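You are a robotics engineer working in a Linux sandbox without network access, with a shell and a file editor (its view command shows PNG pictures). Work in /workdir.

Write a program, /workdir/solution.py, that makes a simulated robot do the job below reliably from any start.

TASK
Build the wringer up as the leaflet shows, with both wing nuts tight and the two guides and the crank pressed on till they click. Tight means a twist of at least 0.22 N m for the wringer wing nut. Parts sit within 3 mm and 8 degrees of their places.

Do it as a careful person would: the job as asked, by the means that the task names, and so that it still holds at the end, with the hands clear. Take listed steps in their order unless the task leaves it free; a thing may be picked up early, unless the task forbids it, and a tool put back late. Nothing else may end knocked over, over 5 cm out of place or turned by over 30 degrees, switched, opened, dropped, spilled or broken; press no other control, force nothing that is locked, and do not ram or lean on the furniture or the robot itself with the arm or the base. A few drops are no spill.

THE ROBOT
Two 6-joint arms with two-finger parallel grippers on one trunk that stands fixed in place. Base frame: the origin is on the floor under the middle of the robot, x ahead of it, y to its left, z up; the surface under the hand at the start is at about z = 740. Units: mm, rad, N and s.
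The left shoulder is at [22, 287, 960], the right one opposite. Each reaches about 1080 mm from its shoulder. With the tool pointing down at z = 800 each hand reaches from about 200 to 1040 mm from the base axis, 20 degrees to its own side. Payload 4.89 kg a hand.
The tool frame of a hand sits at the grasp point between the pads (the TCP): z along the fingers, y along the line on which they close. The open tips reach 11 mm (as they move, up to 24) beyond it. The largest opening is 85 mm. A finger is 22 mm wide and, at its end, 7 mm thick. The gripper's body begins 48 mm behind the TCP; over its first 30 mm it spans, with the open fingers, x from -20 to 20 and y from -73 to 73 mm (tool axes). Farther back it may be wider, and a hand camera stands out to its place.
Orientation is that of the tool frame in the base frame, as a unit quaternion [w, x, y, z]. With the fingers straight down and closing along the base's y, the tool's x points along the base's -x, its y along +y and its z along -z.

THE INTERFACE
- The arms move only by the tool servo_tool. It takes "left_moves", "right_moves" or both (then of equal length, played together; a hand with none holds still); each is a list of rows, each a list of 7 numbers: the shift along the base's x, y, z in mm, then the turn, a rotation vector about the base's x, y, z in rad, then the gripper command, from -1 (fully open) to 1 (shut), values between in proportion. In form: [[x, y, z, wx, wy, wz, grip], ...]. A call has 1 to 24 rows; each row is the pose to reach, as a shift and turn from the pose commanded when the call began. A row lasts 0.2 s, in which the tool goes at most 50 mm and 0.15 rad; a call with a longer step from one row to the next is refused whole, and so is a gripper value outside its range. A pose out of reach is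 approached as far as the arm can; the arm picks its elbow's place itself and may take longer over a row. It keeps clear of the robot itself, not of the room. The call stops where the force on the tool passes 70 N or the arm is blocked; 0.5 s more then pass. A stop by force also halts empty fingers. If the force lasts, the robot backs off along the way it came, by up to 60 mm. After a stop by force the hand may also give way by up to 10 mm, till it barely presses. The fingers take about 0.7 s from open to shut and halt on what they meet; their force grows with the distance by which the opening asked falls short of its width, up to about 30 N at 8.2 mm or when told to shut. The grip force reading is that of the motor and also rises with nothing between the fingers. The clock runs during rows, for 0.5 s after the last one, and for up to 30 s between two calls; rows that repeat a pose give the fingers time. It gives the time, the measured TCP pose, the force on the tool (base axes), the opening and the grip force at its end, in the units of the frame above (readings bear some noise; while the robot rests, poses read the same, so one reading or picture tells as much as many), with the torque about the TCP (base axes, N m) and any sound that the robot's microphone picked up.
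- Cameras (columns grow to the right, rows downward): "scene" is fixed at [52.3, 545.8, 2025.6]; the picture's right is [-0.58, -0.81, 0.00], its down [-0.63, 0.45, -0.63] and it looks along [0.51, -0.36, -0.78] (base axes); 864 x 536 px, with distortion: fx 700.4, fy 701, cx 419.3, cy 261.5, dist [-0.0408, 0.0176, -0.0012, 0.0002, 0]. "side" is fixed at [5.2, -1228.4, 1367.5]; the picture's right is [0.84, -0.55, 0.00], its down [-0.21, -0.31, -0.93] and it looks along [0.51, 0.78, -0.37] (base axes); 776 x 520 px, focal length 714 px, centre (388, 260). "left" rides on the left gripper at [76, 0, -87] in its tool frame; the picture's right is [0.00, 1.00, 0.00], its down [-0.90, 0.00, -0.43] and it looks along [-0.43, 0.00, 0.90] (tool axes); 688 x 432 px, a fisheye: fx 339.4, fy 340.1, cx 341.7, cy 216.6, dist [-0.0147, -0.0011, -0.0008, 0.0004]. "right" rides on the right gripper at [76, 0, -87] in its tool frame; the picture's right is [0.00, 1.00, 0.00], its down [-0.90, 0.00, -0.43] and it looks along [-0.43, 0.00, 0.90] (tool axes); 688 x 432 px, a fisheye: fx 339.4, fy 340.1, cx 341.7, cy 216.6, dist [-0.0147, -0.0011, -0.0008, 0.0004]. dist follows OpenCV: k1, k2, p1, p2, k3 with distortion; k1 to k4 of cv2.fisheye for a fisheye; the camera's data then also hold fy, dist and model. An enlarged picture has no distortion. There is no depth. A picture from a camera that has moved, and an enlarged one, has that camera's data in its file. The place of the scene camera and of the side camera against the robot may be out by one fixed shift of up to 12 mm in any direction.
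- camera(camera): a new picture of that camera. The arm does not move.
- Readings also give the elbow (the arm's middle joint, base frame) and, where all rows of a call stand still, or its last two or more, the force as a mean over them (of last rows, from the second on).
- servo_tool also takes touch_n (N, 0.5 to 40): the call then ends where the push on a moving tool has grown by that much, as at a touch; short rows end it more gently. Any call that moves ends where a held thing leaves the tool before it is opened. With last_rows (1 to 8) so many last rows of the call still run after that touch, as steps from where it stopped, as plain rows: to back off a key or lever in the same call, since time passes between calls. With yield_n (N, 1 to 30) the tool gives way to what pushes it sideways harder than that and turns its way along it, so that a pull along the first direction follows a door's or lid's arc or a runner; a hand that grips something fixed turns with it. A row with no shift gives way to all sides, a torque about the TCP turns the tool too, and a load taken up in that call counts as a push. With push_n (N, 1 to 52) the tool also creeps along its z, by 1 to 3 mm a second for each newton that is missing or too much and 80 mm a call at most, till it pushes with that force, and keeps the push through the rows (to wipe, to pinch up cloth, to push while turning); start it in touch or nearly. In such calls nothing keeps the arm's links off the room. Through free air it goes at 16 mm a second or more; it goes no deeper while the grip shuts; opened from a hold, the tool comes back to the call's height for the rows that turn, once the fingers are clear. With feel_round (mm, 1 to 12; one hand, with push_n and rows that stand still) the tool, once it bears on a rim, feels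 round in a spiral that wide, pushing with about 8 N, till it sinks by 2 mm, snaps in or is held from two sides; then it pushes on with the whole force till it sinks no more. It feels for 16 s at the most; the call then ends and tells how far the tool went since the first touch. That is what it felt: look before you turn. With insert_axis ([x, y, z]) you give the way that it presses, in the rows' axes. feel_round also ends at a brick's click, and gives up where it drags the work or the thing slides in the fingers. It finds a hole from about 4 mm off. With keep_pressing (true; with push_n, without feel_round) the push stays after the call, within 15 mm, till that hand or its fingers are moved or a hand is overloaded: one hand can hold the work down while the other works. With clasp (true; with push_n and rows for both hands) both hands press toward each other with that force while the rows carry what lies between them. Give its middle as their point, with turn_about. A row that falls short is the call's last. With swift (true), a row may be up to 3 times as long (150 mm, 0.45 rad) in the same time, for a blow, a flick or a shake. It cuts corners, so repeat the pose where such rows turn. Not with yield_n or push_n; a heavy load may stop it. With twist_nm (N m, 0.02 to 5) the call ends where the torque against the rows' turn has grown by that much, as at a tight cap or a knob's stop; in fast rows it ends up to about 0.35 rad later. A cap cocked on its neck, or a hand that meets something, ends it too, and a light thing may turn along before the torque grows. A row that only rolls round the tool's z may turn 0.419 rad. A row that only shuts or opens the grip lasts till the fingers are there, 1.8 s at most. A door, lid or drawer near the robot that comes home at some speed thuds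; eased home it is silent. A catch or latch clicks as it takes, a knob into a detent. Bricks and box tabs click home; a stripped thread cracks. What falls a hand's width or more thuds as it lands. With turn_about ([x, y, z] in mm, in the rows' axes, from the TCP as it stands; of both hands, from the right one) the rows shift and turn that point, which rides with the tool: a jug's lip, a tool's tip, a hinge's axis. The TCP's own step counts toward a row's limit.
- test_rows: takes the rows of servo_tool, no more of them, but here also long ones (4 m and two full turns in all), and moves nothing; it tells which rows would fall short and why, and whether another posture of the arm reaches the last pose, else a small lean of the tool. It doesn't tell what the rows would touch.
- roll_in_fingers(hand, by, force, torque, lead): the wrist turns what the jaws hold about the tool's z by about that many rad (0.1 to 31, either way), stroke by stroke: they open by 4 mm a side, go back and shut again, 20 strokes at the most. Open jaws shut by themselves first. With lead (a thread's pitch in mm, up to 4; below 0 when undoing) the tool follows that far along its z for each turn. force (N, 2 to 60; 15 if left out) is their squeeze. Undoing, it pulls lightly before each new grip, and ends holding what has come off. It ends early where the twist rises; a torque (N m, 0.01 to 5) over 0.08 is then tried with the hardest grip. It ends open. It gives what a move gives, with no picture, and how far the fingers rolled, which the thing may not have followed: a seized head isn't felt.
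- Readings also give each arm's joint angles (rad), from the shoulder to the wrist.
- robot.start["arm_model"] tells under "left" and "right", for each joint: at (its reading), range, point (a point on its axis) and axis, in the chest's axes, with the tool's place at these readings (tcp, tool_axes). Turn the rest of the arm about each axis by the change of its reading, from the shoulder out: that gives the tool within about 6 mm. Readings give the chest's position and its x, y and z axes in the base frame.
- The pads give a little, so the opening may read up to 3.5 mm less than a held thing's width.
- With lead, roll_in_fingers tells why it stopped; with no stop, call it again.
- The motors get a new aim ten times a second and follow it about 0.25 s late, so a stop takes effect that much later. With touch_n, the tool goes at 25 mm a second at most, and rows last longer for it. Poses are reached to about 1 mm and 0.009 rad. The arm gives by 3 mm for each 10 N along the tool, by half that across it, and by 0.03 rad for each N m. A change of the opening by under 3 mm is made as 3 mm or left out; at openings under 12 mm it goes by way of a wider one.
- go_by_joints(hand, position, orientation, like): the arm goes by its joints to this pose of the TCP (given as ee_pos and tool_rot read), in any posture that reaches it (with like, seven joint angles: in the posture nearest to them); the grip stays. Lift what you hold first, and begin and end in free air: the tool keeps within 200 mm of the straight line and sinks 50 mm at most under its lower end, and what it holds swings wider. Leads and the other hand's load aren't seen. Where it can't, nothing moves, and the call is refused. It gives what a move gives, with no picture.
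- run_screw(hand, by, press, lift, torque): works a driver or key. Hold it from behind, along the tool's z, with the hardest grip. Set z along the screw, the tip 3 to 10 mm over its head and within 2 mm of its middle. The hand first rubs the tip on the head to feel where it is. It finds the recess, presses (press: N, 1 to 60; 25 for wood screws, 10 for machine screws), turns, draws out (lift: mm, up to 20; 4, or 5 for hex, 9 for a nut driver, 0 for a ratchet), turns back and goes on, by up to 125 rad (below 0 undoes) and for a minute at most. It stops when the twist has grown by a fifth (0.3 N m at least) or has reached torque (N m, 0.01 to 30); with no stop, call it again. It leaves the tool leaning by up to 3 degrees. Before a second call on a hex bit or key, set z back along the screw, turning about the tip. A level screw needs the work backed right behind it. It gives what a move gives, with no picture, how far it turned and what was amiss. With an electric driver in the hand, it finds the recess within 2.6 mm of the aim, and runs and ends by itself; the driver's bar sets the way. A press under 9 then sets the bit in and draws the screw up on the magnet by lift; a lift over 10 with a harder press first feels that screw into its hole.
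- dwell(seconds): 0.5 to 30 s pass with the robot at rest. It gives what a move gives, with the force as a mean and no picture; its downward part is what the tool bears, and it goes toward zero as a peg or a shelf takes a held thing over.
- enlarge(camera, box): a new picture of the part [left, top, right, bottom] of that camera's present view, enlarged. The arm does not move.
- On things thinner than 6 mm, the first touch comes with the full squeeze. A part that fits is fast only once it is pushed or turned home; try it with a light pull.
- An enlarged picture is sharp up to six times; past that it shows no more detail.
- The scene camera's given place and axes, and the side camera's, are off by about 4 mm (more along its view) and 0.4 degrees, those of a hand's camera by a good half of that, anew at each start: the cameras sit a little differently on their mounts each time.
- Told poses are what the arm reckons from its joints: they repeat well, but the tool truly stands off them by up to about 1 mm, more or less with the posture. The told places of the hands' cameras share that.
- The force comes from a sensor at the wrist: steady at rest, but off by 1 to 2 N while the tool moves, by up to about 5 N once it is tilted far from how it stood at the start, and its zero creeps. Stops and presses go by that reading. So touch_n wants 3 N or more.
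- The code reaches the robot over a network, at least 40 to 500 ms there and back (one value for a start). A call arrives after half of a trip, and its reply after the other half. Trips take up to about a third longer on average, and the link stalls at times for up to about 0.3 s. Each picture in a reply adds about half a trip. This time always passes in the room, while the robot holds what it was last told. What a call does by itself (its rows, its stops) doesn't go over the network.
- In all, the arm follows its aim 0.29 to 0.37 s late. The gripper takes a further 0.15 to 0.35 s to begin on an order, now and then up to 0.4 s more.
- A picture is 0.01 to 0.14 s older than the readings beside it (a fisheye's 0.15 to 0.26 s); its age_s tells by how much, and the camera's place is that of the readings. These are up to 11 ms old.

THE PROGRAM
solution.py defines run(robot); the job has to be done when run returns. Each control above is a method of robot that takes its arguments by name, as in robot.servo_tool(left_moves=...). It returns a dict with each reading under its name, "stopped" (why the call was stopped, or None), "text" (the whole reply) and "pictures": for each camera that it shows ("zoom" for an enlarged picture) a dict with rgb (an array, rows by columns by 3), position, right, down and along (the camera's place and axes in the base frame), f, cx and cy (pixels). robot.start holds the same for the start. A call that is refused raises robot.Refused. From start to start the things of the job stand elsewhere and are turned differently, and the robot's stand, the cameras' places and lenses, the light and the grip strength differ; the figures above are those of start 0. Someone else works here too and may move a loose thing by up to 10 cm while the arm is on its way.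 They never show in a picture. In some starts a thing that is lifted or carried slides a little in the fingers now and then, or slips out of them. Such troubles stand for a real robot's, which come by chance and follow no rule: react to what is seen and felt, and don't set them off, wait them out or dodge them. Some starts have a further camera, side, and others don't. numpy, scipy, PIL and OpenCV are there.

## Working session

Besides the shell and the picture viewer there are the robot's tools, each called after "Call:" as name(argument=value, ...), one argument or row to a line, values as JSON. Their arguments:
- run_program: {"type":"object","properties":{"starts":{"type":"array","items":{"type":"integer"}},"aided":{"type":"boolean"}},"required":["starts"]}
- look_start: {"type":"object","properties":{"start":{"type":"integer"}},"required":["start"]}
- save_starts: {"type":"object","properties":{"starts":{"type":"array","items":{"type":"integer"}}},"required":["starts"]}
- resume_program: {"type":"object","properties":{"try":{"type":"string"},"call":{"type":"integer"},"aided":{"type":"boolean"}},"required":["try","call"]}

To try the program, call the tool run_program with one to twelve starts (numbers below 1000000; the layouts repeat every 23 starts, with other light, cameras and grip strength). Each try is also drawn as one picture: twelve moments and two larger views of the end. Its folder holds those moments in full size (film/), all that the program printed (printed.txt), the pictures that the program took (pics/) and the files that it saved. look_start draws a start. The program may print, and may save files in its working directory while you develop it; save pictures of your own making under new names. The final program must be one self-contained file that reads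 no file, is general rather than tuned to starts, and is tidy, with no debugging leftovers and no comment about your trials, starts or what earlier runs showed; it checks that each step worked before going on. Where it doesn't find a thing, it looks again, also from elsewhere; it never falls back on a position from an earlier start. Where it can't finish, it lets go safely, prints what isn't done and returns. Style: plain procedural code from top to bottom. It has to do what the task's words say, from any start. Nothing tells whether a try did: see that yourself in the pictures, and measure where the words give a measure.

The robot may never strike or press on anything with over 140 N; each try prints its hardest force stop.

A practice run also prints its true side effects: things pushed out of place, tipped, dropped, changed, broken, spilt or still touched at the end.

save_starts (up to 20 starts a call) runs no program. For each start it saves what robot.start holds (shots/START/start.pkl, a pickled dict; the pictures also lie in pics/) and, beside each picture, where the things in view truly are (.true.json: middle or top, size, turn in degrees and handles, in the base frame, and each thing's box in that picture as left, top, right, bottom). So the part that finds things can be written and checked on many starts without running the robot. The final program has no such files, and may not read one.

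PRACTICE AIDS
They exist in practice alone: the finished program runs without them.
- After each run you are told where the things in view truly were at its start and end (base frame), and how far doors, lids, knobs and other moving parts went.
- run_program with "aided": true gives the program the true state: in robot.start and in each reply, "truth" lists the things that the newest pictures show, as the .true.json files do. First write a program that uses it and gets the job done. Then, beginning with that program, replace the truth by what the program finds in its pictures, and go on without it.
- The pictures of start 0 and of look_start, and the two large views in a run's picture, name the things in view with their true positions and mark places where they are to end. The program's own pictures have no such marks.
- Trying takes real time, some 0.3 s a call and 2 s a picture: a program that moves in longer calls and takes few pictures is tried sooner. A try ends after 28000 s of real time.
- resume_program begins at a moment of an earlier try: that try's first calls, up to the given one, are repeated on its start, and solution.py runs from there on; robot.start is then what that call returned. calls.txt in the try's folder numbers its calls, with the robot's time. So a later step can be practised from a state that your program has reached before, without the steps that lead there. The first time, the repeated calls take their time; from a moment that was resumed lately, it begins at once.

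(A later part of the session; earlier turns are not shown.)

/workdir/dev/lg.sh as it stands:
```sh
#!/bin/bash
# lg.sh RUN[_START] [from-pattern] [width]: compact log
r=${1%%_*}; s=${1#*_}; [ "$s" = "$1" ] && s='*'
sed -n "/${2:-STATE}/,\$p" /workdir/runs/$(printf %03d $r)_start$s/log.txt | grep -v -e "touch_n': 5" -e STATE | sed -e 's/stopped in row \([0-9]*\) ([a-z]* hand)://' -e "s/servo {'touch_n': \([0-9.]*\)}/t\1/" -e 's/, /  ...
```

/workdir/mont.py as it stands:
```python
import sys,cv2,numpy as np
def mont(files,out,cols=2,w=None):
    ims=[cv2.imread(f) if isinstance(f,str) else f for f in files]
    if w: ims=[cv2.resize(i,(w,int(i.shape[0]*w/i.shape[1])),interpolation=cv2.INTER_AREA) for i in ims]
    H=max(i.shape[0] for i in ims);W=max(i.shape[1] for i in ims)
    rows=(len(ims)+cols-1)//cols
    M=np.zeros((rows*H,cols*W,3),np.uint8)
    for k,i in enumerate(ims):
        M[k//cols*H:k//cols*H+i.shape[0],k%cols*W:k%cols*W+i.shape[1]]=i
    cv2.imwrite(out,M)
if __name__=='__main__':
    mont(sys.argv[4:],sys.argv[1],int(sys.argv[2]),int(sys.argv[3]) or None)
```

```bash
cd /workdir; grep TWIST runs/024_start48/log.txt; dev/lg.sh 24_48 '===== 15' 230 | tail -75
```

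```text
[893 2034] TWIST 0.09:0 0.08:0 0.13:0 0.16:0 0.20:0 0.26:0 0.29:-1 0.34:-1 0.34:-1 0.43:-2
[929 2072] TWIST 0.03:0 0.03:0 0.10:0 0.09:0 0.16:0 0.18:0 0.21:0 0.24:0 0.27:-1 0.29:-1 0.29:-1 0.36:-1 0.35:-1 0.39:-1
789 ===== 15 crank
789 PICK crank [876. -201. 754.] right 7.3 k 0 [[-10.0 24.0 -69.0] [61.0 -9.0 13.0] [-5.0 19.0 106.0] [-8.0 53.0 -80.0]]
797 measure crank 0.77 [1. 0.97] [-0.36 -0.77 0. -0. 0. -0.46] true [0.6 1. 0.8]
799 measure crank 0.68 [1. 0.9] [-0.74 -0.16 0. 0. 0. 0.45] true [0.1 1.2 0.8]
802 take 0.72 [0.05 -0.42 -0.3 1.02 -0.01 0.16] w 23.7 true [-0.6 1. 0.8]
807 load crank 0.56 [1. 0.96] [0. 0. 0. 0. 0. 0.] w 23.7 F [-0.2 -2.3 -2.8] true [-2. -0.7 -1.2]
809 t3 [614.7 30.4 791.9] F [0.0 -2.5 -0.5] M [0.22 -0.16 0.23] w 23.7 TOUCH
810 let go crank [-178.21 -31.96 3.01] tilt [-8.2 13.6]
812 measure crank 0.64 [0.94 0.97] [-0.2 1.45 0. 0. 0. -2.27] true [-0.7 1.3 -0.4]
812 PICK crank [651. 7. 773.] right 1.3 k 0 [[-5.0 20.0 103.0] [-8.0 53.0 -80.0]]
816 measure crank 0.48 [1. 0.93] [0.55 0.47 0. 0. -0. 1.01] true [-0.8 1.4 -0.4]
818 measure crank 0.44 [1. 0.87] [0.03 0.11 0. 0. 0. 0.11] true [-0.9 1.4 -0.4]
821 take 0.74 [-0.3 -0.02 0.48 0.19 -0. 0.2] w 23.9 true [-1.6 1.6 -0.4]
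822 servo {} [672.0 -31.0 828.1] F [0.5 -0.1 -1.1] M [0.04 0.1 -0.03] w 0.0 the held thing left the tool; the commanded pose is now the measured one
822 PRINT the crank slipped out of the fingers
828 recognise ['rack'] 0.71 ('rack' ([693. 334. 758.]) None)
829 recognise ['crank'] 0.84 ('crank' ([655. 1. 773.]) ([-1.5 1.3 -0.4]))
829 missing []
829 PICK crank [655. 1. 773.] right 1.3 k 0 [[-4.0 20.0 101.0] [-8.0 53.0 -80.0]]
835 measure crank 0.4 [1. 0.92] [0.81 -0.11 0. 0. 0. -0.14] true [-0.6 1.2 -0.4]
837 measure crank 0.57 [1. 0.88] [0.34 -0.97 0. 0. 0. -0.03] true [-0.3 0.2 -0.4]
840 take 0.43 [-0.1 0.17 0.17 0.01 -0. -0.37] w 23.9 true [-0.3 0.4 -0.4]
846 load crank 0.44 [0.75 0.91] [-0.61 0. 0.44 0. 0. 0.] w 23.9 F [-1.6 -1.2 -3.3] true [-0.4 -1. -0.3]
847 frame 0.59 [-0.41 -0.15 0.03] [0. -0. -0.02]
849 t10 [849.4 -187.1 844.7] F [-1.7 -1.8 -3.7] M [0.46 -0.18 -0.26] w 23.9 TOUCH
850 load crank 0.53 [0.75 0.91] [0. 0. 0. 0. 0. 0.] w 23.9 F [-1.7 -1.8 -3.7] true [-0.7 0.2 -1.1]
852 t10 [850.3 -186.2 845.6] F [-1.6 -1.4 -3.5] M [0.41 -0.17 -0.24] w 23.9 TOUCH
853 load crank 0.43 [0.75 0.89] [-9.46 0.07 6.97 0. 0. 0.] w 23.9 F [-1.6 -1.4 -3.5] true [-0.8 1.1 -14.]
855 t10 [850.4 -185.8 857.8] F [-1.8 -2.6 -3.1] M [0.45 -0.14 -0.21] w 23.9 TOUCH
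856 load crank 0.3 [0.75 0.88] [-5.03 0.03 3.71 0. 0. 0.] w 23.9 F [-1.8 -2.6 -3.1] true [-0.6 2.5 -22.]
858 t10 [848.4 -168.1 864.0] F [-3.5 -7.0 -3.3] M [0.32 -0.08 -0.17] w 23.9 
859 let go crank [-1.38 -140.64 95.62] tilt [0.1 -57.3]
863 servo {} [851.4 -213.8 838.4] F [-2.2 -1.6 -3.3] M [0.48 -0.09 -0.37] w 0.0 the held thing left the tool; the commanded pose is now the measured one
863 PRINT the held thing left the tool; the commanded pose is now the measured one
863 PRINT FAILED 15 crank
873 t4 [820.1 143.9 986.6] F [-2.5 1.2 2.6] M [-0.15 -0.22 0.0] w 0.0 TOUCH
893 TWIST 0.09:0 0.08:0 0.13:0 0.16:0 0.20:0 0.26:0 0.29:-1 0.34:-1 0.34:-1 0.43:-2
901 t4 [870.0 -143.4 989.0] F [1.6 -0.3 0.8] M [-0.07 0.18 -0.03] w 0.0 TOUCH
929 TWIST 0.03:0 0.03:0 0.10:0 0.09:0 0.16:0 0.18:0 0.21:0 0.24:0 0.27:-1 0.29:-1 0.29:-1 0.36:-1 0.35:-1 0.39:-1
930 PRINT real 1693
```

```bash
cd /workdir; ls runs/024_start48 | grep -E '^v08[3-9]'; python3 mont.py pics/m1.png 3 520 runs/024_start48/v0840* runs/024_start48/v0846* runs/024_start48/v0847* runs/024_start48/v0850* runs/024_start48/v0853* runs/024_start48/v0856*; sed -n '845,865p' runs/024_start48/calls.txt | cut -c1-250
```

```text
v0835_m.jpg
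v0837_m.jpg
v0840_t.jpg
v0846_l.jpg
v0847_f.jpg
v0850_l.jpg
v0853_l.jpg
v0856_l.jpg
v0867_x.jpg
v0897_x.jpg
845 1982.2 s servo_tool
846 1982.3 s enlarge
847 1982.5 s enlarge
848 1983.7 s servo_tool
849 1985.0 s servo_tool
850 1985.0 s enlarge
851 1986.2 s servo_tool
852 1987.6 s servo_tool
853 1987.7 s enlarge
854 1988.8 s servo_tool
855 1990.0 s servo_tool
856 1990.1 s enlarge
857 1991.2 s servo_tool
858 1993.0 s servo_tool
859 1994.8 s servo_tool
860 1995.9 s servo_tool
861 1997.0 s servo_tool
862 1998.4 s servo_tool
863 2000.3 s servo_tool
864 2005.5 s servo_tool
865 2007.3 s servo_tool
```

View /workdir/pics/m1.png

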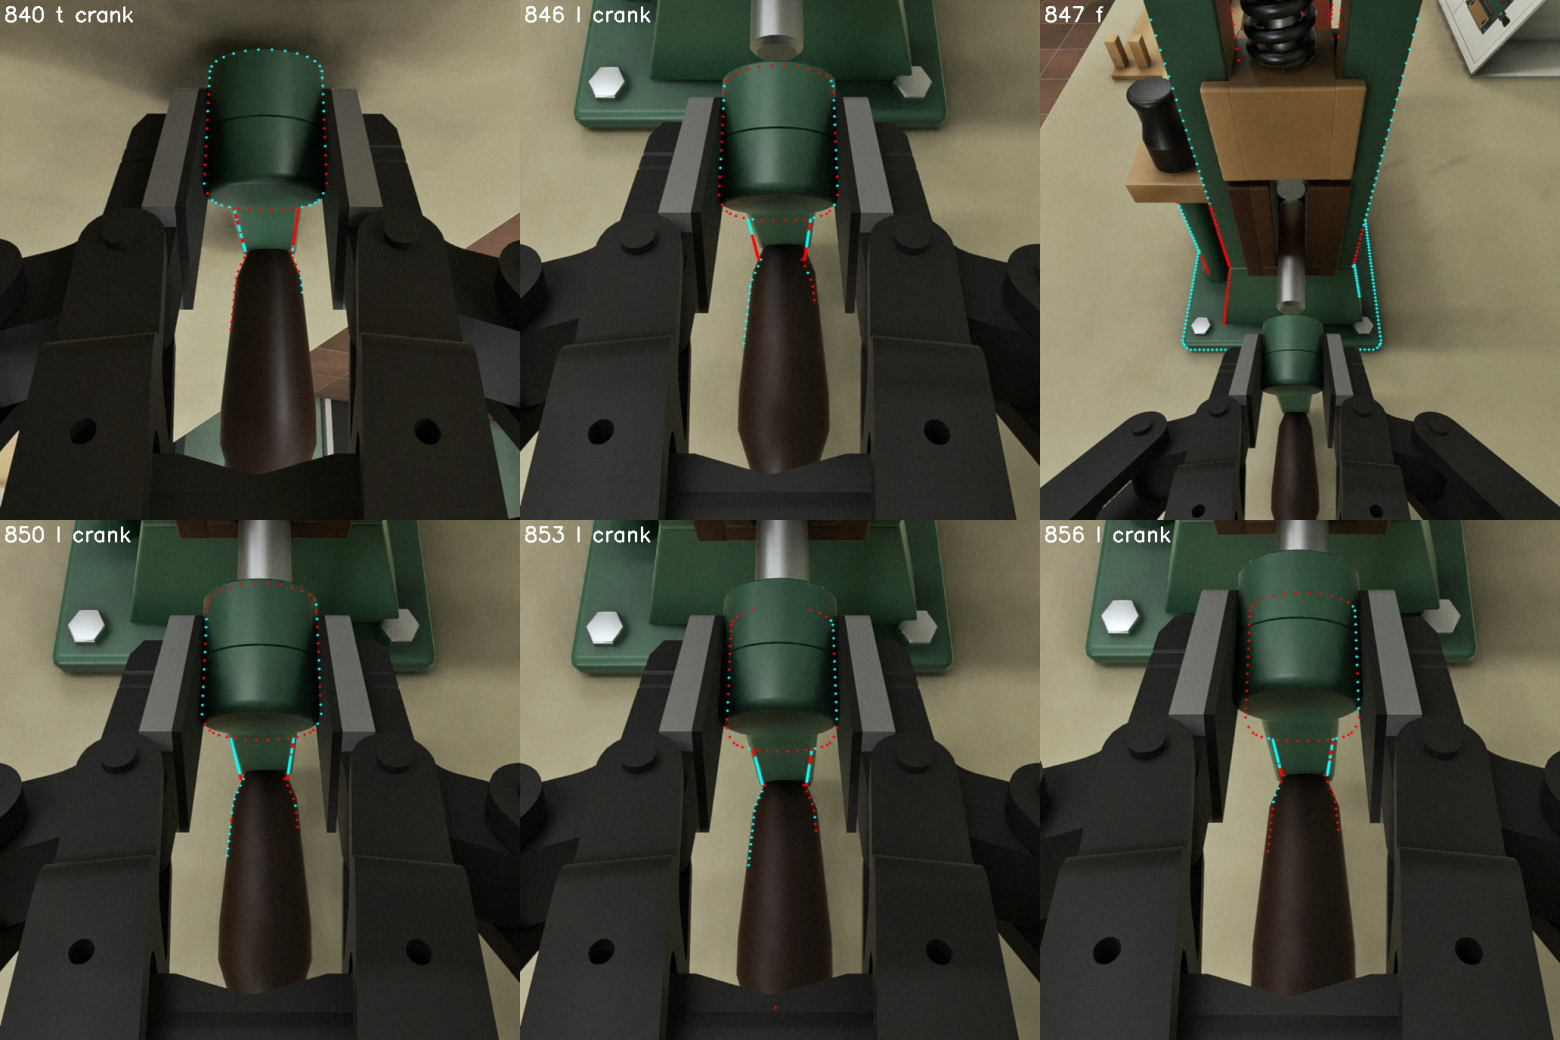

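```bash
cd /workdir; dev/lg.sh 24_54 'cal' 200 | grep -n -i -e 'cream' -e '=====' | head -50; cat dev/tl.py
```

```text
4:46 recognise ['cream roller' 'trough'] 0.83 ('cream roller' ([659. 692. 766.]) ([0.5 26. -0.]))
5:47 recognise ['cream roller' 'trough'] 0.91 ('trough' ([700. 371. 752.]) ([5. -14. -0.1]))
37:79 ===== 0 trough
167:209 ===== 1 axle block
281:310 ===== 2 axle block
381:398 ===== 3 cream roller
452:456 PICK cream roller [659. 692. 766.] left 1.1 k 0 [[-0.0 -0.0 55.0] [0.0 -0.0 -95.0]]
457:462 measure cream roller 0.74 [1. 0.85] [-1.1 1.39 0. -0. -0. 0.03] true [-0.6 27.4 -0.]
458:464 measure cream roller 0.84 [0.99 0.6] [-0.33 0.29 0. -0. -0. -0.01] true [-0.9 27.7 0.]
466:473 load cream roller 0.61 [0.99 0.58] [0. 0. 0. 0. 0. 0.] w 39.5 F [0.9 0.6 -4.7] true [-0.7 -26.8 0.4]
471:477 let go cream roller [0.43 1.13 95.29] tilt [0.1 -57.3]
483:488 ===== 4 red roller
583:576 ===== 5 pressure block
682:663 ===== 6 pressure block
import sys,json,glob,os
sys.path.insert(0,'/workdir')
from mont import mont
exec(''.join(open(f).read() for f in sorted(glob.glob('/workdir/dev/src/*.py'))))
np.set_printoptions(precision=2,suppress=True,linewidth=200)
KIND={'drip trough':'trough','forked axle block':'axle block','cream driven roller':'cream roller','red top roller':'red roller','pale pressure block':'pressure block','steel coil spring':'spring','green top yoke':'yoke','beech feed board':'feed board','wringer wing nut':'wing nut','black cloth guide':'guide','wringer crank':'crank'}
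def true_pose(t):
    k=KIND[t['name']];T=shift(*t['centre'])@turn('z',t['yaw'])
    if k=='wing nut': T=T@turn('x',90)
    if k=='guide': T=T@turn('y',94)
    if k=='crank': T=T@turn('x',86)
    if 'roller' in k: T=shift(*t['centre'])@turn('x',90)
    return k,T@shift(*-SHAPES[k].middle)
def raw(p):
    d=json.load(open(p+'.json'))
    for k in ('position','right','down','along'): d[k]=np.array(d[k])
    d['rgb']=cv2.imread(p+'.png')[:,:,::-1].copy(); return d
def fake_arm(name): return Record(name=name,table_tint=None,camera_error=np.eye(4))
def loadpic(p,arm):
    d=raw(p);q=d[arm.name+'_tool_rot'];arm.tool=pose(Rotation.from_quat(q[1:]+q[:1]).as_matrix(),d[arm.name+'_ee_pos']);arm.opening=d[arm.name+'_opening']
    pic=picture(arm,d);pic.rgb=d['rgb'];return pic
def overlay(pic,items,others=[],text=''):
    im=pic.rgb[:,:,::-1].copy()
    for it in items:
        P,uv,n,c=outline(pic,it.kind,inv(pic.eye)@it.pose,others+(hand_things(pic.tool,pic.opening) if it.kind!='pad' else []))
        if len(P)<3: continue
        o,w=find_edges(pic,uv,n,c,np.full(len(P),4.))
        for a,b in zip(uv,w): cv2.circle(im,(int(a[0]*8),int(a[1]*8)),10,(255,255,0) if b>.2 else (0,0,255),-1,cv2.LINE_AA,3)
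    cv2.putText(im,text,(5,30),0,1,(255,255,255),2);return im
def classes(pic):
    cols=np.array([(150,200,200),(0,160,0),(0,128,255),(40,60,140),(0,0,0),(0,255,255),(255,150,0),(0,0,255),(255,255,255),(255,0,255)],np.uint8)
    return cols[np.argmax([likeness(pic.tint,c)*(.9 if c in(STEEL,CREAM) else 1) for c in range(9)]+[np.full(pic.tint.shape[:2],.3)],0)]
def layout(i):
    seen={}
    for f in glob.glob(f'/workdir/shots/{i}/pics/*.true.json'):
        d=json.load(open(f)); d=d if isinstance(d,list) else d.get('things',d)
        for t in d: seen[(t['name'],tuple(t['centre']))]=t
    return list(seen.values())
import pickle
def rundir(run): return glob.glob(f'/workdir/runs/{run:03d}_*')[0] if isinstance(run,int) else f'/workdir/runs/{run[0]:03d}_start{run[1]}'
def rec(run,n):
    """a recorded picture of a run: pic, arm; sets world.things"""
    d=rundir(run)
    st=sorted(glob.glob(d+'/state*.pkl'))
    if st: vars(world).update(pickle.load(open(st[0],'rb')))
    else: world.table_z=740;world.table=np.array([[500,-1400],[1150,1400]])
    shot,arm,world.things=pickle.load(open(f'{d}/r{n:04d}.pkl','rb'))
    shot['rgb']=cv2.imread(f'{d}/r{n:04d}.png')[:,:,::-1].copy()
    if world.things: world.frame=world.things[0]
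    pic=picture(arm,shot);pic.rgb=shot['rgb'];return pic,arm
def recs(run): return [int(f[-8:-4]) for f in sorted(glob.glob(rundir(run)+'/r[0-9]*.pkl'))]
def mm(v): return np.round(v*np.array([1,1,1,57.3,57.3,57.3]),2)
```

```bash
cd /workdir; dev/lg.sh 24_63 '===== 0' 200 | head -24
```

```text
82 ===== 0 trough
82 PICK trough [716. -162. 752.] right 0.5 k 0 [[0.0 0.0 -87.0] [0.0 -0.0 77.0]]
87 measure trough 0.99 [1. 0.97] [-0.99 -0.97 -0. 0. 0. -1.26] true [-1. -1.3 -0.1]
89 measure trough 0.79 [1. 0.95] [0.04 0.04 -0. 0. 0. -0.22] true [-1. -1.2 -0.1]
92 take 0.7 [0.14 -0.31 -0.1 -0.03 -0. -0.11] w 55.4 true [-0.9 -1.1 -0.1]
98 load trough 0.4 [1. 0.98] [0. 0. 0. 0. 0. 0.] w 55.4 F [-0.2 0. -0.4] true [0.6 1.1 -0.7]
99 frame 0.81 [0.36 0.35 0.06] [-0. -0. 0.02]
101 t6 [849.6 -100.6 782.7] F [-0.2 -0.4 0.3] M [0.01 -0.04 0.02] w 55.4 TOUCH
102 load trough 0.39 [1. 0.98] [0. 0. 0. 0. 0. 0.] w 55.4 F [-0.2 -0.4 0.3] true [-0.1 0.2 -0.5]
104 t6 [850.9 -101.4 779.8] F [-1.1 -0.4 1.1] M [0.18 0.01 -0.02] w 55.0 TOUCH
105 load trough 0.31 [1. 0.98] [0. 0. 0. 0. 0. 0.] w 55.0 F [-1.1 -0.4 1.1] true [0.2 0.3 -0.4]
106 t6 [850.8 -101.3 779.8] F [-0.1 -0.2 0.2] M [0.06 -0.02 0.0] w 55.0 TOUCH
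107 load trough 0.31 [1. 0.98] [0. 0. 0. 0. 0. 0.] w 55.0 F [-0.1 -0.2 0.2] true [0.2 0.5 -0.4]
108 t6 [850.8 -101.4 779.7] F [-0.6 -0.1 0.1] M [0.17 -0.02 0.01] w 55.0 TOUCH
109 load trough 0.3 [1. 0.98] [0. 0. 0. 0. 0. 0.] w 55.0 F [-0.6 -0.1 0.1] true [0.1 0.4 -0.5]
111 t6 [850.1 -100.4 779.7] F [-0.1 0.0 0.0] M [0.09 0.0 0.03] w 55.0 TOUCH
112 load trough 0.3 [1. 0.98] [0. 0. 0. 0. 0. 0.] w 55.0 F [-0.1 0. 0.] true [0.4 0.4 -0.5]
113 t6 [850.1 -100.4 779.7] F [-0.3 0.1 0.6] M [0.11 -0.02 0.04] w 55.0 TOUCH
114 load trough 0.3 [1. 0.98] [0. 0. 0. 0. 0. 0.] w 55.0 F [-0.3 0.1 0.6] true [0.4 0.4 -0.5]
115 t6 [850.1 -100.3 779.7] F [-0.8 -0.5 0.9] M [0.11 -0.04 0.01] w 55.0 TOUCH
116 load trough 0.29 [1. 0.97] [0. -0. -0.75 0. 0. 0.] w 55.0 F [-0.8 -0.5 0.9] true [0.4 0.5 0.2]
118 t6 [849.1 -100.5 779.6] F [0.9 -0.3 -0.1] M [0.13 0.08 -0.01] w 55.0 TOUCH
119 load trough 0.27 [1. 0.98] [0. 0. 0. 0. 0. 0.] w 55.0 F [0.9 -0.3 -0.1] true [0.4 0.3 0.1]
121 t6 [848.9 -100.9 782.5] F [-0.6 0.1 0.9] M [0.12 0.04 0.03] w 55.0 TOUCH
```

```bash
cd /workdir; for s in 46 48 54 57 62; do dev/lg.sh 24_$s '===== 0' 200 | sed -n '1,/let go trough/p' | grep -e PICK -e ' t6' -e 'let go' -e take; done;  python3 mont.py pics/m1.png 3 520 runs/024_start63/v0099* runs/024_start63/v0105* runs/024_start54/r0046.png runs/024_start54/v0457* runs/024_start54/v0458* runs/024_start63/r0022.png
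```

```text
87 t6 [1049.3 -149.9 765.2] F [-1.0 0.6 -0.4] M [-0.19 -0.07 -0.05] w 0.0 
95 PICK guide [1092. -157. 751.] right 12.3 k 8 [[47.0 29.0 25.0] [-3.0 -6.0 51.0] [37.0 9.0 12.0] [44.0 38.0 -147.0] [20.0 3.0 7.0] [20.0 1.0 1.0]]
106 take 0.75 [0.98 0.08 -0.36 -0.16 -0. 0.12] w 33.5 true [1.4 0.8 -0.3]
113 let go guide [-124.51 107.38 11.1] tilt [-56.3 9.8]
115 PICK trough [662. -139. 752.] right 0.4 k 0 [[0.0 0.0 39.0] [0.0 0.0 77.0]]
125 take 0.8 [0.24 -0.65 0.29 0.03 -0. -0.08] w 54.9 true [0.6 -0.5 -0.1]
132 t6 [850.0 -100.4 777.6] F [0.1 -0.4 1.1] M [-0.14 0.14 -0.04] w 54.9 TOUCH
133 let go trough [-0.24 -0.26 12.11] tilt [-0.1 0.]
92 t6 [955.0 119.3 770.0] F [-0.7 -0.3 4.4] M [0.11 0.03 -0.04] w 0.0 
101 PICK trough [685. 79. 752.] right 0.4 k 0 [[0.0 0.0 9.0] [0.0 0.0 71.0]]
114 take 0.75 [0.13 0.53 0.4 -0.01 -0. 0.04] w 55.1 true [-0.5 0.1 -0.1]
121 t6 [851.3 1.2 783.6] F [-0.5 0.3 1.8] M [-0.23 -0.04 -0.05] w 55.1 TOUCH
124 t6 [851.7 1.2 783.2] F [-0.1 0.3 -0.3] M [0.03 -0.03 0.0] w 55.1 TOUCH
127 t6 [851.3 2.0 783.5] F [-0.1 0.6 0.4] M [-0.19 0.0 -0.03] w 55.1 TOUCH
130 t6 [850.5 1.9 781.7] F [0.3 0.4 -1.6] M [-0.04 0.05 -0.02] w 54.9 TOUCH
133 t6 [849.4 0.8 777.4] F [1.1 1.4 3.8] M [-0.48 0.16 0.05] w 54.9 
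134 let go trough [-0.48 -0.7 11.83] tilt [0.1 0.9]
79 PICK wing nut [1022. 293. 748.] left 21.2 k -32 [[15.0 4.0 15.0] [-3.0 15.0 103.0] [30.0 4.0 7.0] [47.0 43.0 -147.0] [0.0 0.0 37.0] [0.0 0.0 4.0]]
93 t6 [974.5 280.1 753.4] F [0.3 0.6 0.9] M [-0.08 0.07 -0.01] w 85.0 the left forearm leant on something up to 81 N | stops so far: 1 | the arm was blocked (forearm on something outside); the command
107 t6 [976.4 291.3 754.0] F [0.2 -0.2 0.8] M [0.01 0.01 0.0] w 85.0 the left forearm leant on something up to 68 N | stops so far: 1
118 PICK wing nut [1015. 301. 748.] left 17.5 k -16 [[14.0 5.0 20.0] [-3.0 15.0 103.0] [30.0 4.0 7.0] [47.0 43.0 -147.0] [0.0 0.0 37.0] [0.0 0.0 4.0]]
128 PICK wing nut [1015. 300. 748.] left 17.6 k -16 [[14.0 6.0 21.0] [-3.0 15.0 103.0] [30.0 4.0 7.0] [47.0 43.0 -147.0] [0.0 0.0 37.0] [0.0 0.0 4.0]]
138 PICK wing nut [1015. 300. 748.] left 17.1 k -16 [[14.0 5.0 21.0] [-3.0 15.0 103.0] [30.0 4.0 7.0] [47.0 43.0 -147.0] [0.0 0.0 37.0] [0.0 0.0 4.0]]
148 PICK wing nut [1015. 300. 748.] left 17.1 k -16 [[14.0 5.0 21.0] [-3.0 15.0 103.0] [30.0 4.0 7.0] [47.0 43.0 -147.0] [0.0 0.0 37.0] [0.0 0.0 4.0]]
153 PICK trough [700. 371. 752.] left 0.5 k 0 [[-0.0 0.0 -78.0] [0.0 -0.0 85.0]]
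160 PICK trough [696. 379. 752.] left 0.5 k 0 [[0.0 -0.0 -79.0] [0.0 -0.0 85.0]]
168 take 0.68 [0.29 -0.42 0.19 -0.01 -0. 0.04] w 55.3 true [-1.2 1.2 -0.1]
177 t6 [848.8 351.2 782.3] F [0.1 0.5 -1.0] M [-0.09 -0.04 0.03] w 54.9 stops so far: 2 | TOUCH
180 t6 [850.5 351.0 782.5] F [0.4 0.5 -0.4] M [-0.06 0.04 0.01] w 54.9 stops so far: 2 | TOUCH
183 t6 [850.2 352.1 779.7] F [0.3 0.9 1.2] M [-0.2 0.05 0.01] w 54.9 stops so far: 2 | TOUCH
186 t6 [849.2 351.7 779.7] F [1.2 -0.4 1.0] M [0.13 0.15 0.01] w 54.9 stops so far: 2 | TOUCH
188 t6 [849.2 351.7 779.7] F [1.3 -0.2 1.5] M [0.01 0.19 0.0] w 54.9 stops so far: 2 | TOUCH
190 t6 [849.2 351.7 779.7] F [1.3 -0.3 1.7] M [0.09 0.17 0.04] w 54.9 stops so far: 2 | TOUCH
193 t6 [848.7 351.0 781.8] F [0.5 0.7 -0.9] M [-0.11 0.07 0.01] w 54.9 stops so far: 2 | TOUCH
196 t6 [849.8 350.2 776.4] F [-0.6 0.2 1.5] M [0.14 0.01 0.04] w 54.9 stops so far: 2 | TOUCH
197 let go trough [0.86 -0.1 12.8] tilt [-0.2 -0.7]
101 t6 [855.2 -121.0 768.9] F [-1.7 -0.1 -0.3] M [0.1 -0.27 -0.11] w 0.0 TOUCH
119 t6 [869.4 -127.5 769.2] F [-3.2 1.5 0.0] M [-0.04 -0.4 -0.4] w 0.0 TOUCH
137 PICK wing nut [886. -107. 748.] right 11.3 k 0 [[-2.0 45.0 -87.0] [-45.0 -4.0 4.0] [37.0 7.0 9.0] [-52.0 1.0 -1.0] [0.0 -0.0 -2.0] [4.0 -1.0 -15.0]]
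192 t6 [843.8 -148.5 768.0] F [-2.2 1.2 -0.4] M [-0.06 -0.3 -0.26] w 0.0 
218 PICK trough [691. 69. 752.] left 0.4 k 0 [[0.0 0.0 -68.0] [0.0 -0.0 -74.0]]
231 take 0.69 [0.45 0.57 0.2 -0.02 -0. 0.06] w 54.8 true [0.2 -0.5 -0.1]
238 t6 [849.7 49.3 777.4] F [0.1 0.0 0.2] M [0.09 0.02 0.01] w 54.8 TOUCH
239 let go trough [0.38 -0.01 12.08] tilt [-0.1 -0.]
96 t6 [928.5 -267.2 769.0] F [0.0 -1.7 0.5] M [0.18 0.01 -0.04] w 0.0 TOUCH
106 PICK wing nut [924. -299. 748.] right 12.2 k 8 [[-11.0 11.0 136.0] [10.0 11.0 47.0] [-32.0 22.0 -31.0] [52.0 4.0 3.0] [0.0 0.0 4.0] [0.0 -0.0 -1.0]]
117 take 0.33 [0.4 -0.87 0.18 -0.04 -0. -0.49] w 18.5 true [0.7 -0.9 0.8]
135 PICK trough [690. -103. 752.] right 0.5 k 0 [[-0.0 0.0 -74.0] [0.0 -0.0 80.0]]
143 PICK trough [688. -97. 752.] right 0.5 k 0 [[-0.0 0.0 -74.0] [0.0 -0.0 80.0]]
151 take 0.74 [0.09 0.17 0.59 0.08 -0. 0.06] w 54.7 true [0.6 -0.7 -0.1]
160 t6 [851.9 -150.9 783.3] F [-1.1 -0.8 0.3] M [0.25 -0.12 0.03] w 54.7 TOUCH
163 t6 [851.8 -150.6 783.3] F [0.3 -0.9 1.2] M [0.1 0.0 0.01] w 54.7 TOUCH
166 t6 [851.8 -149.5 783.1] F [-0.2 -1.6 1.3] M [0.39 -0.03 0.0] w 54.7 TOUCH
169 t6 [850.2 -150.0 777.3] F [0.3 -1.6 1.4] M [0.26 0.01 0.0] w 54.7 TOUCH
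170 let go trough [-0.22 0.98 11.6] tilt [0.1 -0.][ WARN:0@0.022] global loadsave.cpp:275 findDecoder imread_('runs/024_start54/v0457*'): can't open/read file: check file path/integrity
[ WARN:0@0.022] global loadsave.cpp:275 findDecoder imread_('runs/024_start54/v0458*'): can't open/read file: check file path/integrity
Traceback (most recent call last):
  File "/workdir/mont.py", line 12, in <module>
    mont(sys.argv[4:],sys.argv[1],int(sys.argv[2]),int(sys.argv[3]) or None)
    ~~~~^^^^^^^^^^^^^^^^^^^^^^^^^^^^^^^^^^^^^^^^^^^^^^^^^^^^^^^^^^^^^^^^^^^^
  File "/workdir/mont.py", line 4, in mont
    if w: ims=[cv2.resize(i,(w,int(i.shape[0]*w/i.shape[1])),interpolation=cv2.INTER_AREA) for i in ims]
                                   ^^^^^^^
AttributeError: 'NoneType' object has no attribute 'shape'
```

```bash
cd /workdir; dev/lg.sh 24_63 '===== 0' 200 | grep -e ' t6' | awk '{print $1,$3,$4,$5,$11,$12,$13}' | tr -d '[]' | paste - - - | head -20; dev/lg.sh 24_63 'does not go in' 200 | head -12; ls runs/024_start54 | grep -E '^v04[56]';  python3 mont.py pics/m1.png 3 520 runs/024_start63/v0099* runs/024_start63/v0105* runs/024_start54/r0046.png runs/024_start54/v046[24]* runs/024_start63/r0022.png
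```

```text
101 849.6 -100.6 782.7 0.01 -0.04 0.02	104 850.9 -101.4 779.8 0.18 0.01 -0.02	106 850.8 -101.3 779.8 0.06 -0.02 0.0
108 850.8 -101.4 779.7 0.17 -0.02 0.01	111 850.1 -100.4 779.7 0.09 0.0 0.03	113 850.1 -100.4 779.7 0.11 -0.02 0.04
115 850.1 -100.3 779.7 0.11 -0.04 0.01	118 849.1 -100.5 779.6 0.13 0.08 -0.01	121 848.9 -100.9 782.5 0.12 0.04 0.03
124 849.2 -102.4 782.0 0.04 0.01 -0.03	127 850.0 -102.0 779.3 -0.02 -0.06 0.01	130 850.7 -100.6 780.0 -0.04 0.19 0.17
133 851.9 -99.8 781.9 0.1 -0.05 -0.01	136 851.1 -99.1 779.3 -0.09 0.11 -0.03	138 850.9 -99.4 779.2 0.12 0.02 0.03
140 851.0 -99.5 779.2 -0.06 0.05 0.02	143 849.3 -98.6 780.0 0.04 -0.03 0.01	146 848.7 -99.2 778.8 0.05 0.02 0.02
149 848.5 -100.2 778.7 0.12 -0.01 -0.03	152 848.4 -101.3 778.8 -0.14 0.14 -0.08	155 848.4 -101.5 778.6 -0.01 0.0 -0.15
158 848.8 -102.0 778.8 -0.17 -0.02 -0.04	161 848.9 -102.3 778.7 0.01 0.09 -0.01	164 850.6 -102.6 778.4 -0.14 -0.01 -0.04
167 850.9 -101.7 778.4 0.08 0.01 0.09		
168 PRINT the trough does not go in
169 servo {} [845.5 -104.1 1033.9] F [0.0 0.0 -0.1] M [0.01 0.01 0.0] w 0.0 heard: thud | the held thing left the tool; the commanded pose is now the measured one
169 PRINT the trough slipped out of the fingers
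174 recognise ['cream roller' 'trough'] 0 None
175 recognise ['cream roller' 'trough'] 0 None
176 recognise ['cream roller' 'trough'] 0 None
177 recognise ['cream roller' 'trough'] 0.59 ('cream roller' ([1111. 81. 766.]) ([452.5 -134.9 0.]))
178 recognise ['rack'] 0.42 ('rack' ([578. 138. 758.]) None)
179 recognise ['trough'] 0.47 ('trough' ([1161. 96. 752.]) ([310.7 196.6 -12.1]))
179 missing ['trough']
185 recognise ['rack'] 0.46 ('rack' ([696. 231. 758.]) None)
185 missing ['trough']
v0451_m.jpg
v0456_m.jpg
v0462_m.jpg
v0464_m.jpg
v0467_t.jpg
```

View /workdir/pics/m1.png

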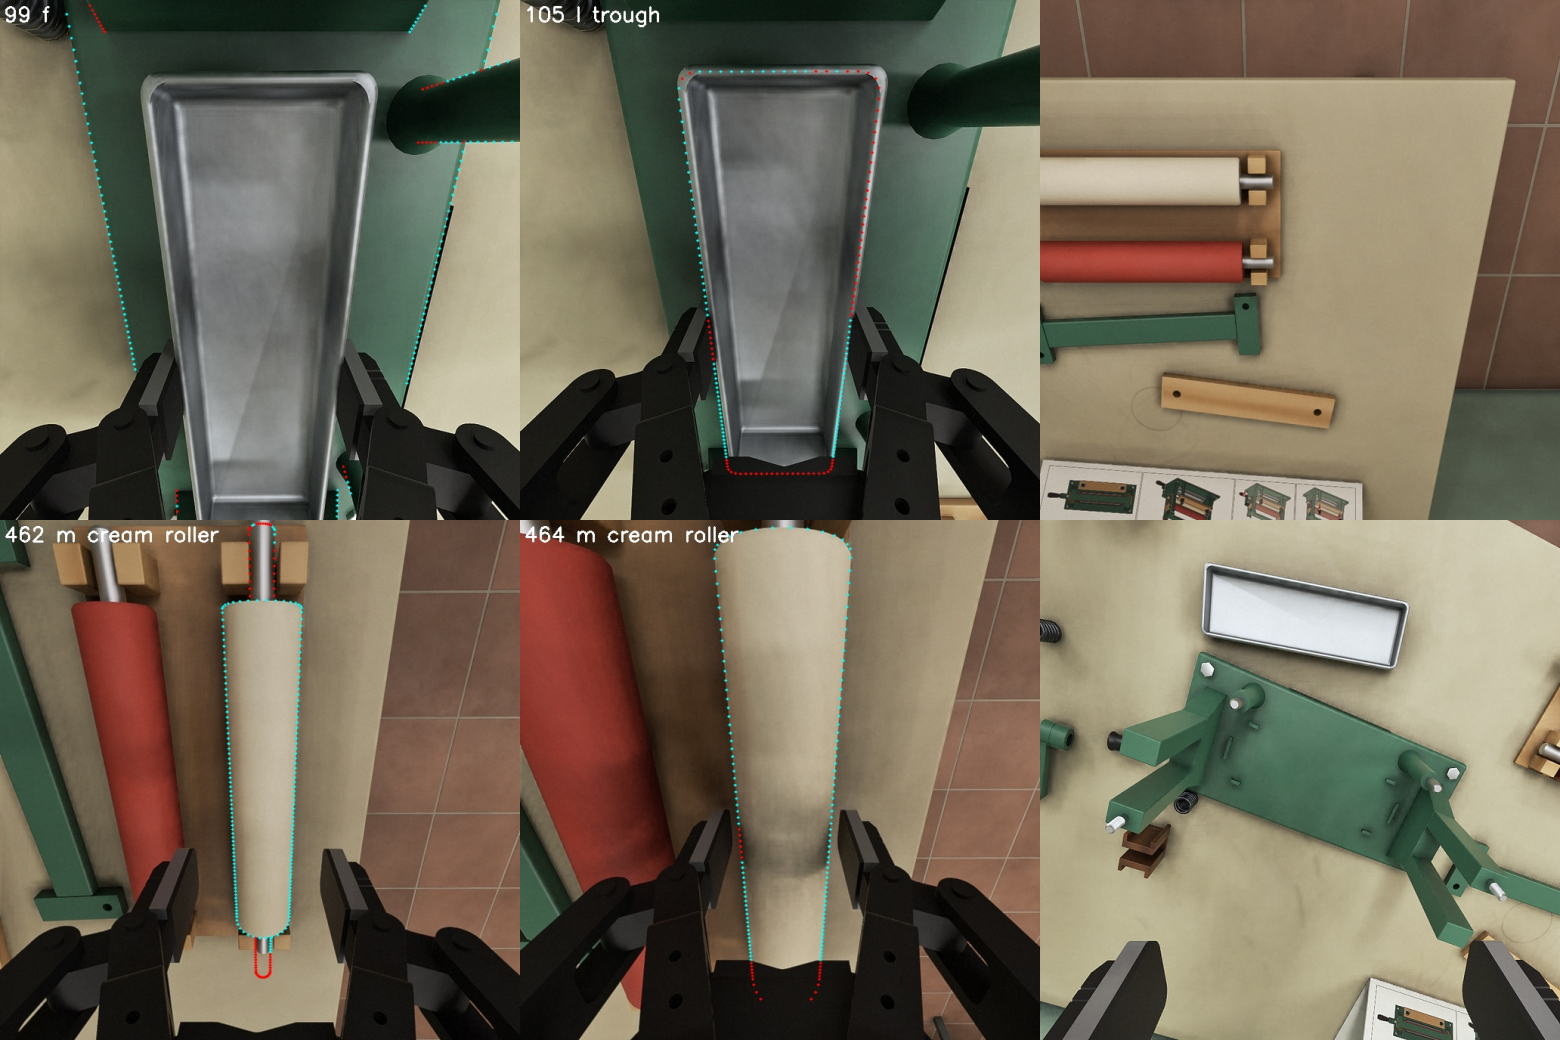

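```bash
cd /workdir
dev/lg.sh 24_57 '===== 0' 170 | sed -n '1,48p' | grep -v -e rack -e 'missing'
```

```text
91 ===== 0 trough
91 SHOVE wing nut [871. -110. 748.] right 3.3 [84. 0. 0.] 0 to [951. -110. 748.]
97 measure wing nut 0.95 [1. 0.96] [-0.53 0.1 0. 0. -0. -0.53] true [0.4 -0.5 -0.2]
99 measure wing nut 0.95 [0.11 0.63] [0. 0. 0. 0. 0. 0.] true [0.4 -0.5 -0.2]
101 t6 [855.2 -121.0 768.9] F [-1.7 -0.1 -0.3] M [0.1 -0.27 -0.11] w 0.0 TOUCH
109 recognise ['wing nut'] 0.77 ('wing nut' ([879. -108. 748.]) ([0.3 0.1 0.8]))
109 SHOVE wing nut [879. -108. 748.] right 3.5 [84. 0. 0.] 0 to [959. -108. 748.]
115 measure wing nut 0.43 [1. 0.95] [0.19 -1.04 -0. 0. -0. 7.41] true [-0.7 -0.7 0.8]
117 measure wing nut 0.91 [0.58 0.95] [-0.84 -0.07 0. -0. 0. -0.19] true [-1.5 -0.8 0.8]
119 t6 [869.4 -127.5 769.2] F [-3.2 1.5 0.0] M [-0.04 -0.4 -0.4] w 0.0 TOUCH
137 recognise ['wing nut'] 0.85 ('wing nut' ([886. -107. 748.]) ([-0.9 -1. 0.8]))
137 PICK wing nut [886. -107. 748.] right 11.3 k 0 [[-2.0 45.0 -87.0] [-45.0 -4.0 4.0] [37.0 7.0 9.0] [-52.0 1.0 -1.0] [0.0 -0.0 -2.0] [4.0 -1.0 -15.0]]
143 measure wing nut 0.71 [1. 0.76] [0.06 0.71 -0. -0. 0. -6.64] true [0.3 -0.3 0.8]
145 measure wing nut 0.68 [1. 0.78] [0.05 0.09 -0. 0. 0. 0.4] true [0.2 -0.2 0.8]
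148 PRINT the fingers did not get the wing nut
148 SHOVE wing nut [887. -106. 748.] right 4.3 [84. 0. 0.] 0 to [967. -106. 748.]
155 measure wing nut 0.4 [1. 0.93] [-0.52 0.1 -0. -0. -0. 10.86] true [-1.1 -1.2 0.8]
157 measure wing nut 0.46 [0.83 0.91] [1.84 -2.94 -0. 0. -0. 27.14] true [-3.3 -5.7 0.8]
157 PRINT the wing nut lies otherwise than planned for
157 SHOVE wing nut [883. -111. 748.] right 3.9 [84. 0. 0.] 0 to [963. -111. 748.]
161 measure wing nut 0.42 [1. 0.89] [-2.01 3.58 0. -0. -0. -25.12] true [-1.6 -0.6 0.8]
161 PRINT the wing nut lies otherwise than planned for
161 SHOVE wing nut [884. -106. 748.] right 5.0 [29. 0. 0.] 0 to [909. -106. 748.]
164 measure wing nut 0.46 [1. 0.93] [0.34 -0.48 -0. 0. -0. -0.57] true [-1.1 -1. 0.8]
166 measure wing nut 0.37 [0.76 0.88] [1.08 -2.76 -0. 0. -0. 21.33] true [-3.3 -4.9 0.8]
166 PRINT the wing nut lies otherwise than planned for
166 SHOVE wing nut [883. -110. 748.] right 3.8 [29. 0. 0.] 0 to [908. -110. 748.]
170 measure wing nut 0.31 [0.98 0.88] [1.42 4.48 0. 0. 0. -9.49] true [-0.5 0.2 0.8]
170 PRINT the wing nut lies otherwise than planned for
170 SHOVE wing nut [885. -105. 748.] right 4.4 [84. 0. 0.] 0 to [965. -105. 748.]
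173 measure wing nut 0.49 [1. 0.93] [-2.38 -1.79 -0. 0. -0. -11.05] true [-1.1 -1.1 0.8]
175 measure wing nut 0.52 [0.65 0.94] [-0.6 1.84 -0. -0. -0. 31.65] true [-6.4 -1.5 0.8]
175 PRINT the wing nut lies otherwise than planned for
175 SHOVE wing nut [880. -106. 748.] right 4.6 [84. 0. 0.] 0 to [960. -106. 748.]
179 measure wing nut 0.51 [0.99 0.93] [0.93 -0.35 0. 0. 0. -24.88] true [-1.9 0.1 0.8]
179 PRINT the wing nut lies otherwise than planned for
179 SHOVE wing nut [884. -105. 748.] right 4.4 [84. 0. 0.] 0 to [964. -105. 748.]
182 measure wing nut 0.52 [1. 0.92] [-0.21 -1.25 -0. 0. -0. -5.98] true [-1.1 -0.9 0.8]
184 recognise ['wing nut'] 0.66 ('wing nut' ([891. -107. 749.]) ([4.9 -2.2 2.4]))
184 measure wing nut 0.28 [0.77 0.84] [4.35 7.93 -7.8 43.22 -108.58 -114.46] true [4.9 -2.2 2.4]
184 PRINT the wing nut lies otherwise than planned for
```

```bash
cd /workdir; dev/lg.sh 24_57 '===== 10' 170 | grep -v -e rack -e 'missing' | sed -n '1,60p' | awk '{k=$2 $3 $4 $5 $6; if(k!=p) print; p=k}' | head -44
```

```text
925 ===== 10 wing nut
925 PRINT there is no way to take the wing nut to its place
925 PICK wing nut [701. -150. 748.] left 4.8 k 0 [[-0.0 0.0 -91.0] [0.0 -0.0 -9.0] [22.0 -4.0 -10.0] [-50.0 55.0 -35.0] [0.0 -0.0 -79.0] [0.0 -0.0 9.0]]
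931 measure wing nut 0.95 [1. 1.] [0.61 1.17 -0. 0. -0. -0.1] true [0.5 -0.1 -0.2]
936 take 0.9 [-0.2 0.91 0.58 -0.07 -0. 0.76] w 34.0 true [0.2 -1.2 -0.2]
940 load wing nut 0.76 [1. 0.98] [0. 0. 0. 0. 0. 0.] w 34.0 F [0.1 0.1 -0.5] true [0.2 0.4 0.1]
942 t3 [646.8 55.7 765.3] F [0.6 0.4 0.8] M [-0.06 0.03 -0.02] w 34.0 TOUCH
943 let go wing nut [-191.36 0.27 7.96] tilt [-49.5 28.9]
945 measure wing nut 0.74 [1. 0.98] [1.38 0.88 -0. -0. 0. 4.11] true [0.1 -0.7 0.8]
945 PICK wing nut [651. 55. 748.] left 2.8 k 0 [[22.0 -2.0 -6.0] [-50.0 55.0 -35.0] [0.0 -0.0 -79.0] [0.0 -0.0 9.0]]
948 measure wing nut 0.69 [1. 0.98] [-1.2 0.62 0. -0. -0. 2.42] true [-1.3 -0.5 0.8]
950 measure wing nut 0.35 [1. 0.95] [0.22 0.68 0. -0. -0. 5.84] true [-1.4 -0.7 0.8]
953 PRINT the fingers did not get the wing nut
953 PICK wing nut [650. 55. 748.] left 2.8 k 0 [[22.0 1.0 3.0] [-50.0 55.0 -35.0] [0.0 -0.0 -79.0] [0.0 -0.0 9.0]]
956 recognise ['wing nut'] 0.59 ('wing nut' ([657. 51. 749.]) ([-1.5 -4.7 2.4]))
956 measure wing nut 0.23 [1. 0.88] [-1.04 -1.21 -7.8 -34.72 89.37 60.16] true [-1.5 -4.7 2.4]
956 PRINT the wing nut lies otherwise than planned for
956 PICK wing nut [657. 51. 749.] left 0.1 k 0 [[-0.0 -0.0 81.0] [0.0 -0.0 9.0]]
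959 recognise ['wing nut'] 0.73 ('wing nut' ([660. 56. 748.]) ([1.1 -0.2 0.8]))
959 measure wing nut 0.25 [1. 0.92] [4.45 -4.67 7.8 -17.64 -108.89 -103.19] true [1.1 -0.2 0.8]
959 PRINT the wing nut lies otherwise than planned for
959 PICK wing nut [660. 56. 748.] left 2.8 k 0 [[9.0 -20.0 -64.0] [-50.0 55.0 -35.0] [0.0 -0.0 -79.0] [0.0 -0.0 9.0]]
963 measure wing nut 0.67 [1. 0.99] [0.47 0.63 0. -0. 0. 11.94] true [-0.3 -0.1 0.8]
965 measure wing nut 0.36 [1. 0.93] [0.39 0.89 0. -0. -0. 5.9] true [-0.8 0.3 0.8]
965 PRINT the wing nut lies otherwise than planned for
965 PICK wing nut [658. 56. 748.] left 2.8 k 0 [[16.0 -16.0 -44.0] [-50.0 55.0 -35.0] [0.0 -0.0 -79.0] [0.0 -0.0 9.0]]
968 measure wing nut 0.62 [1. 0.95] [-1.02 -1.03 -0. -0. 0. -5.53] true [-1. -0.3 0.8]
970 measure wing nut 0.36 [1. 0.93] [0.89 0.63 0. -0. -0. 5.22] true [-0.9 -0.1 0.8]
973 PRINT the fingers did not get the wing nut
973 PICK wing nut [658. 56. 748.] left 2.8 k 0 [[15.0 -16.0 -45.0] [-50.0 55.0 -35.0] [0.0 -0.0 -79.0] [0.0 -0.0 9.0]]
976 recognise ['wing nut'] 0.62 ('wing nut' ([662. 59. 748.]) ([-1.9 2.4 0.8]))
976 measure wing nut 0.21 [1. 0.86] [-5.13 3.42 -0. 0. -0. -58.04] true [-1.9 2.4 0.8]
976 PRINT the wing nut lies otherwise than planned for
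976 PICK wing nut [662. 59. 748.] left 2.9 k 0 [[-7.0 -21.0 -108.0] [-50.0 55.0 -35.0] [0.0 -0.0 -79.0] [0.0 -0.0 9.0]]
979 measure wing nut 0.68 [1. 0.99] [3.44 -1.7 0. -0. 0. 5.54] true [0.7 1.1 0.8]
981 measure wing nut 0.37 [1. 0.94] [0.63 -0.31 0. -0. 0. 6.3] true [0.4 1.1 0.8]
984 PRINT the fingers did not get the wing nut
984 PICK wing nut [664. 58. 748.] left 2.9 k 0 [[-2.0 -22.0 -96.0] [-50.0 55.0 -35.0] [0.0 -0.0 -79.0] [0.0 -0.0 9.0]]
987 recognise ['wing nut'] 0.57 ('wing nut' ([671. 53. 748.]) ([0.9 -0.1 0.8]))
987 measure wing nut 0.2 [1. 0.82] [0.2 1.51 0. 0. -0. -58.87] true [0.9 -0.1 0.8]
987 PRINT the wing nut lies otherwise than planned for
987 PICK wing nut [671. 53. 748.] left 3.0 k 0 [[-19.0 -11.0 -152.0] [-50.0 55.0 -35.0] [0.0 -0.0 -79.0] [0.0 -0.0 9.0]]
990 measure wing nut 0.68 [1. 0.99] [0.55 -0.62 0. 0. 0. 5.55] true [1.2 0.2 0.8]
992 measure wing nut 0.39 [1. 0.95] [0.75 -0.62 0. 0. 0. 5.61] true [1.6 0.4 0.8]
```

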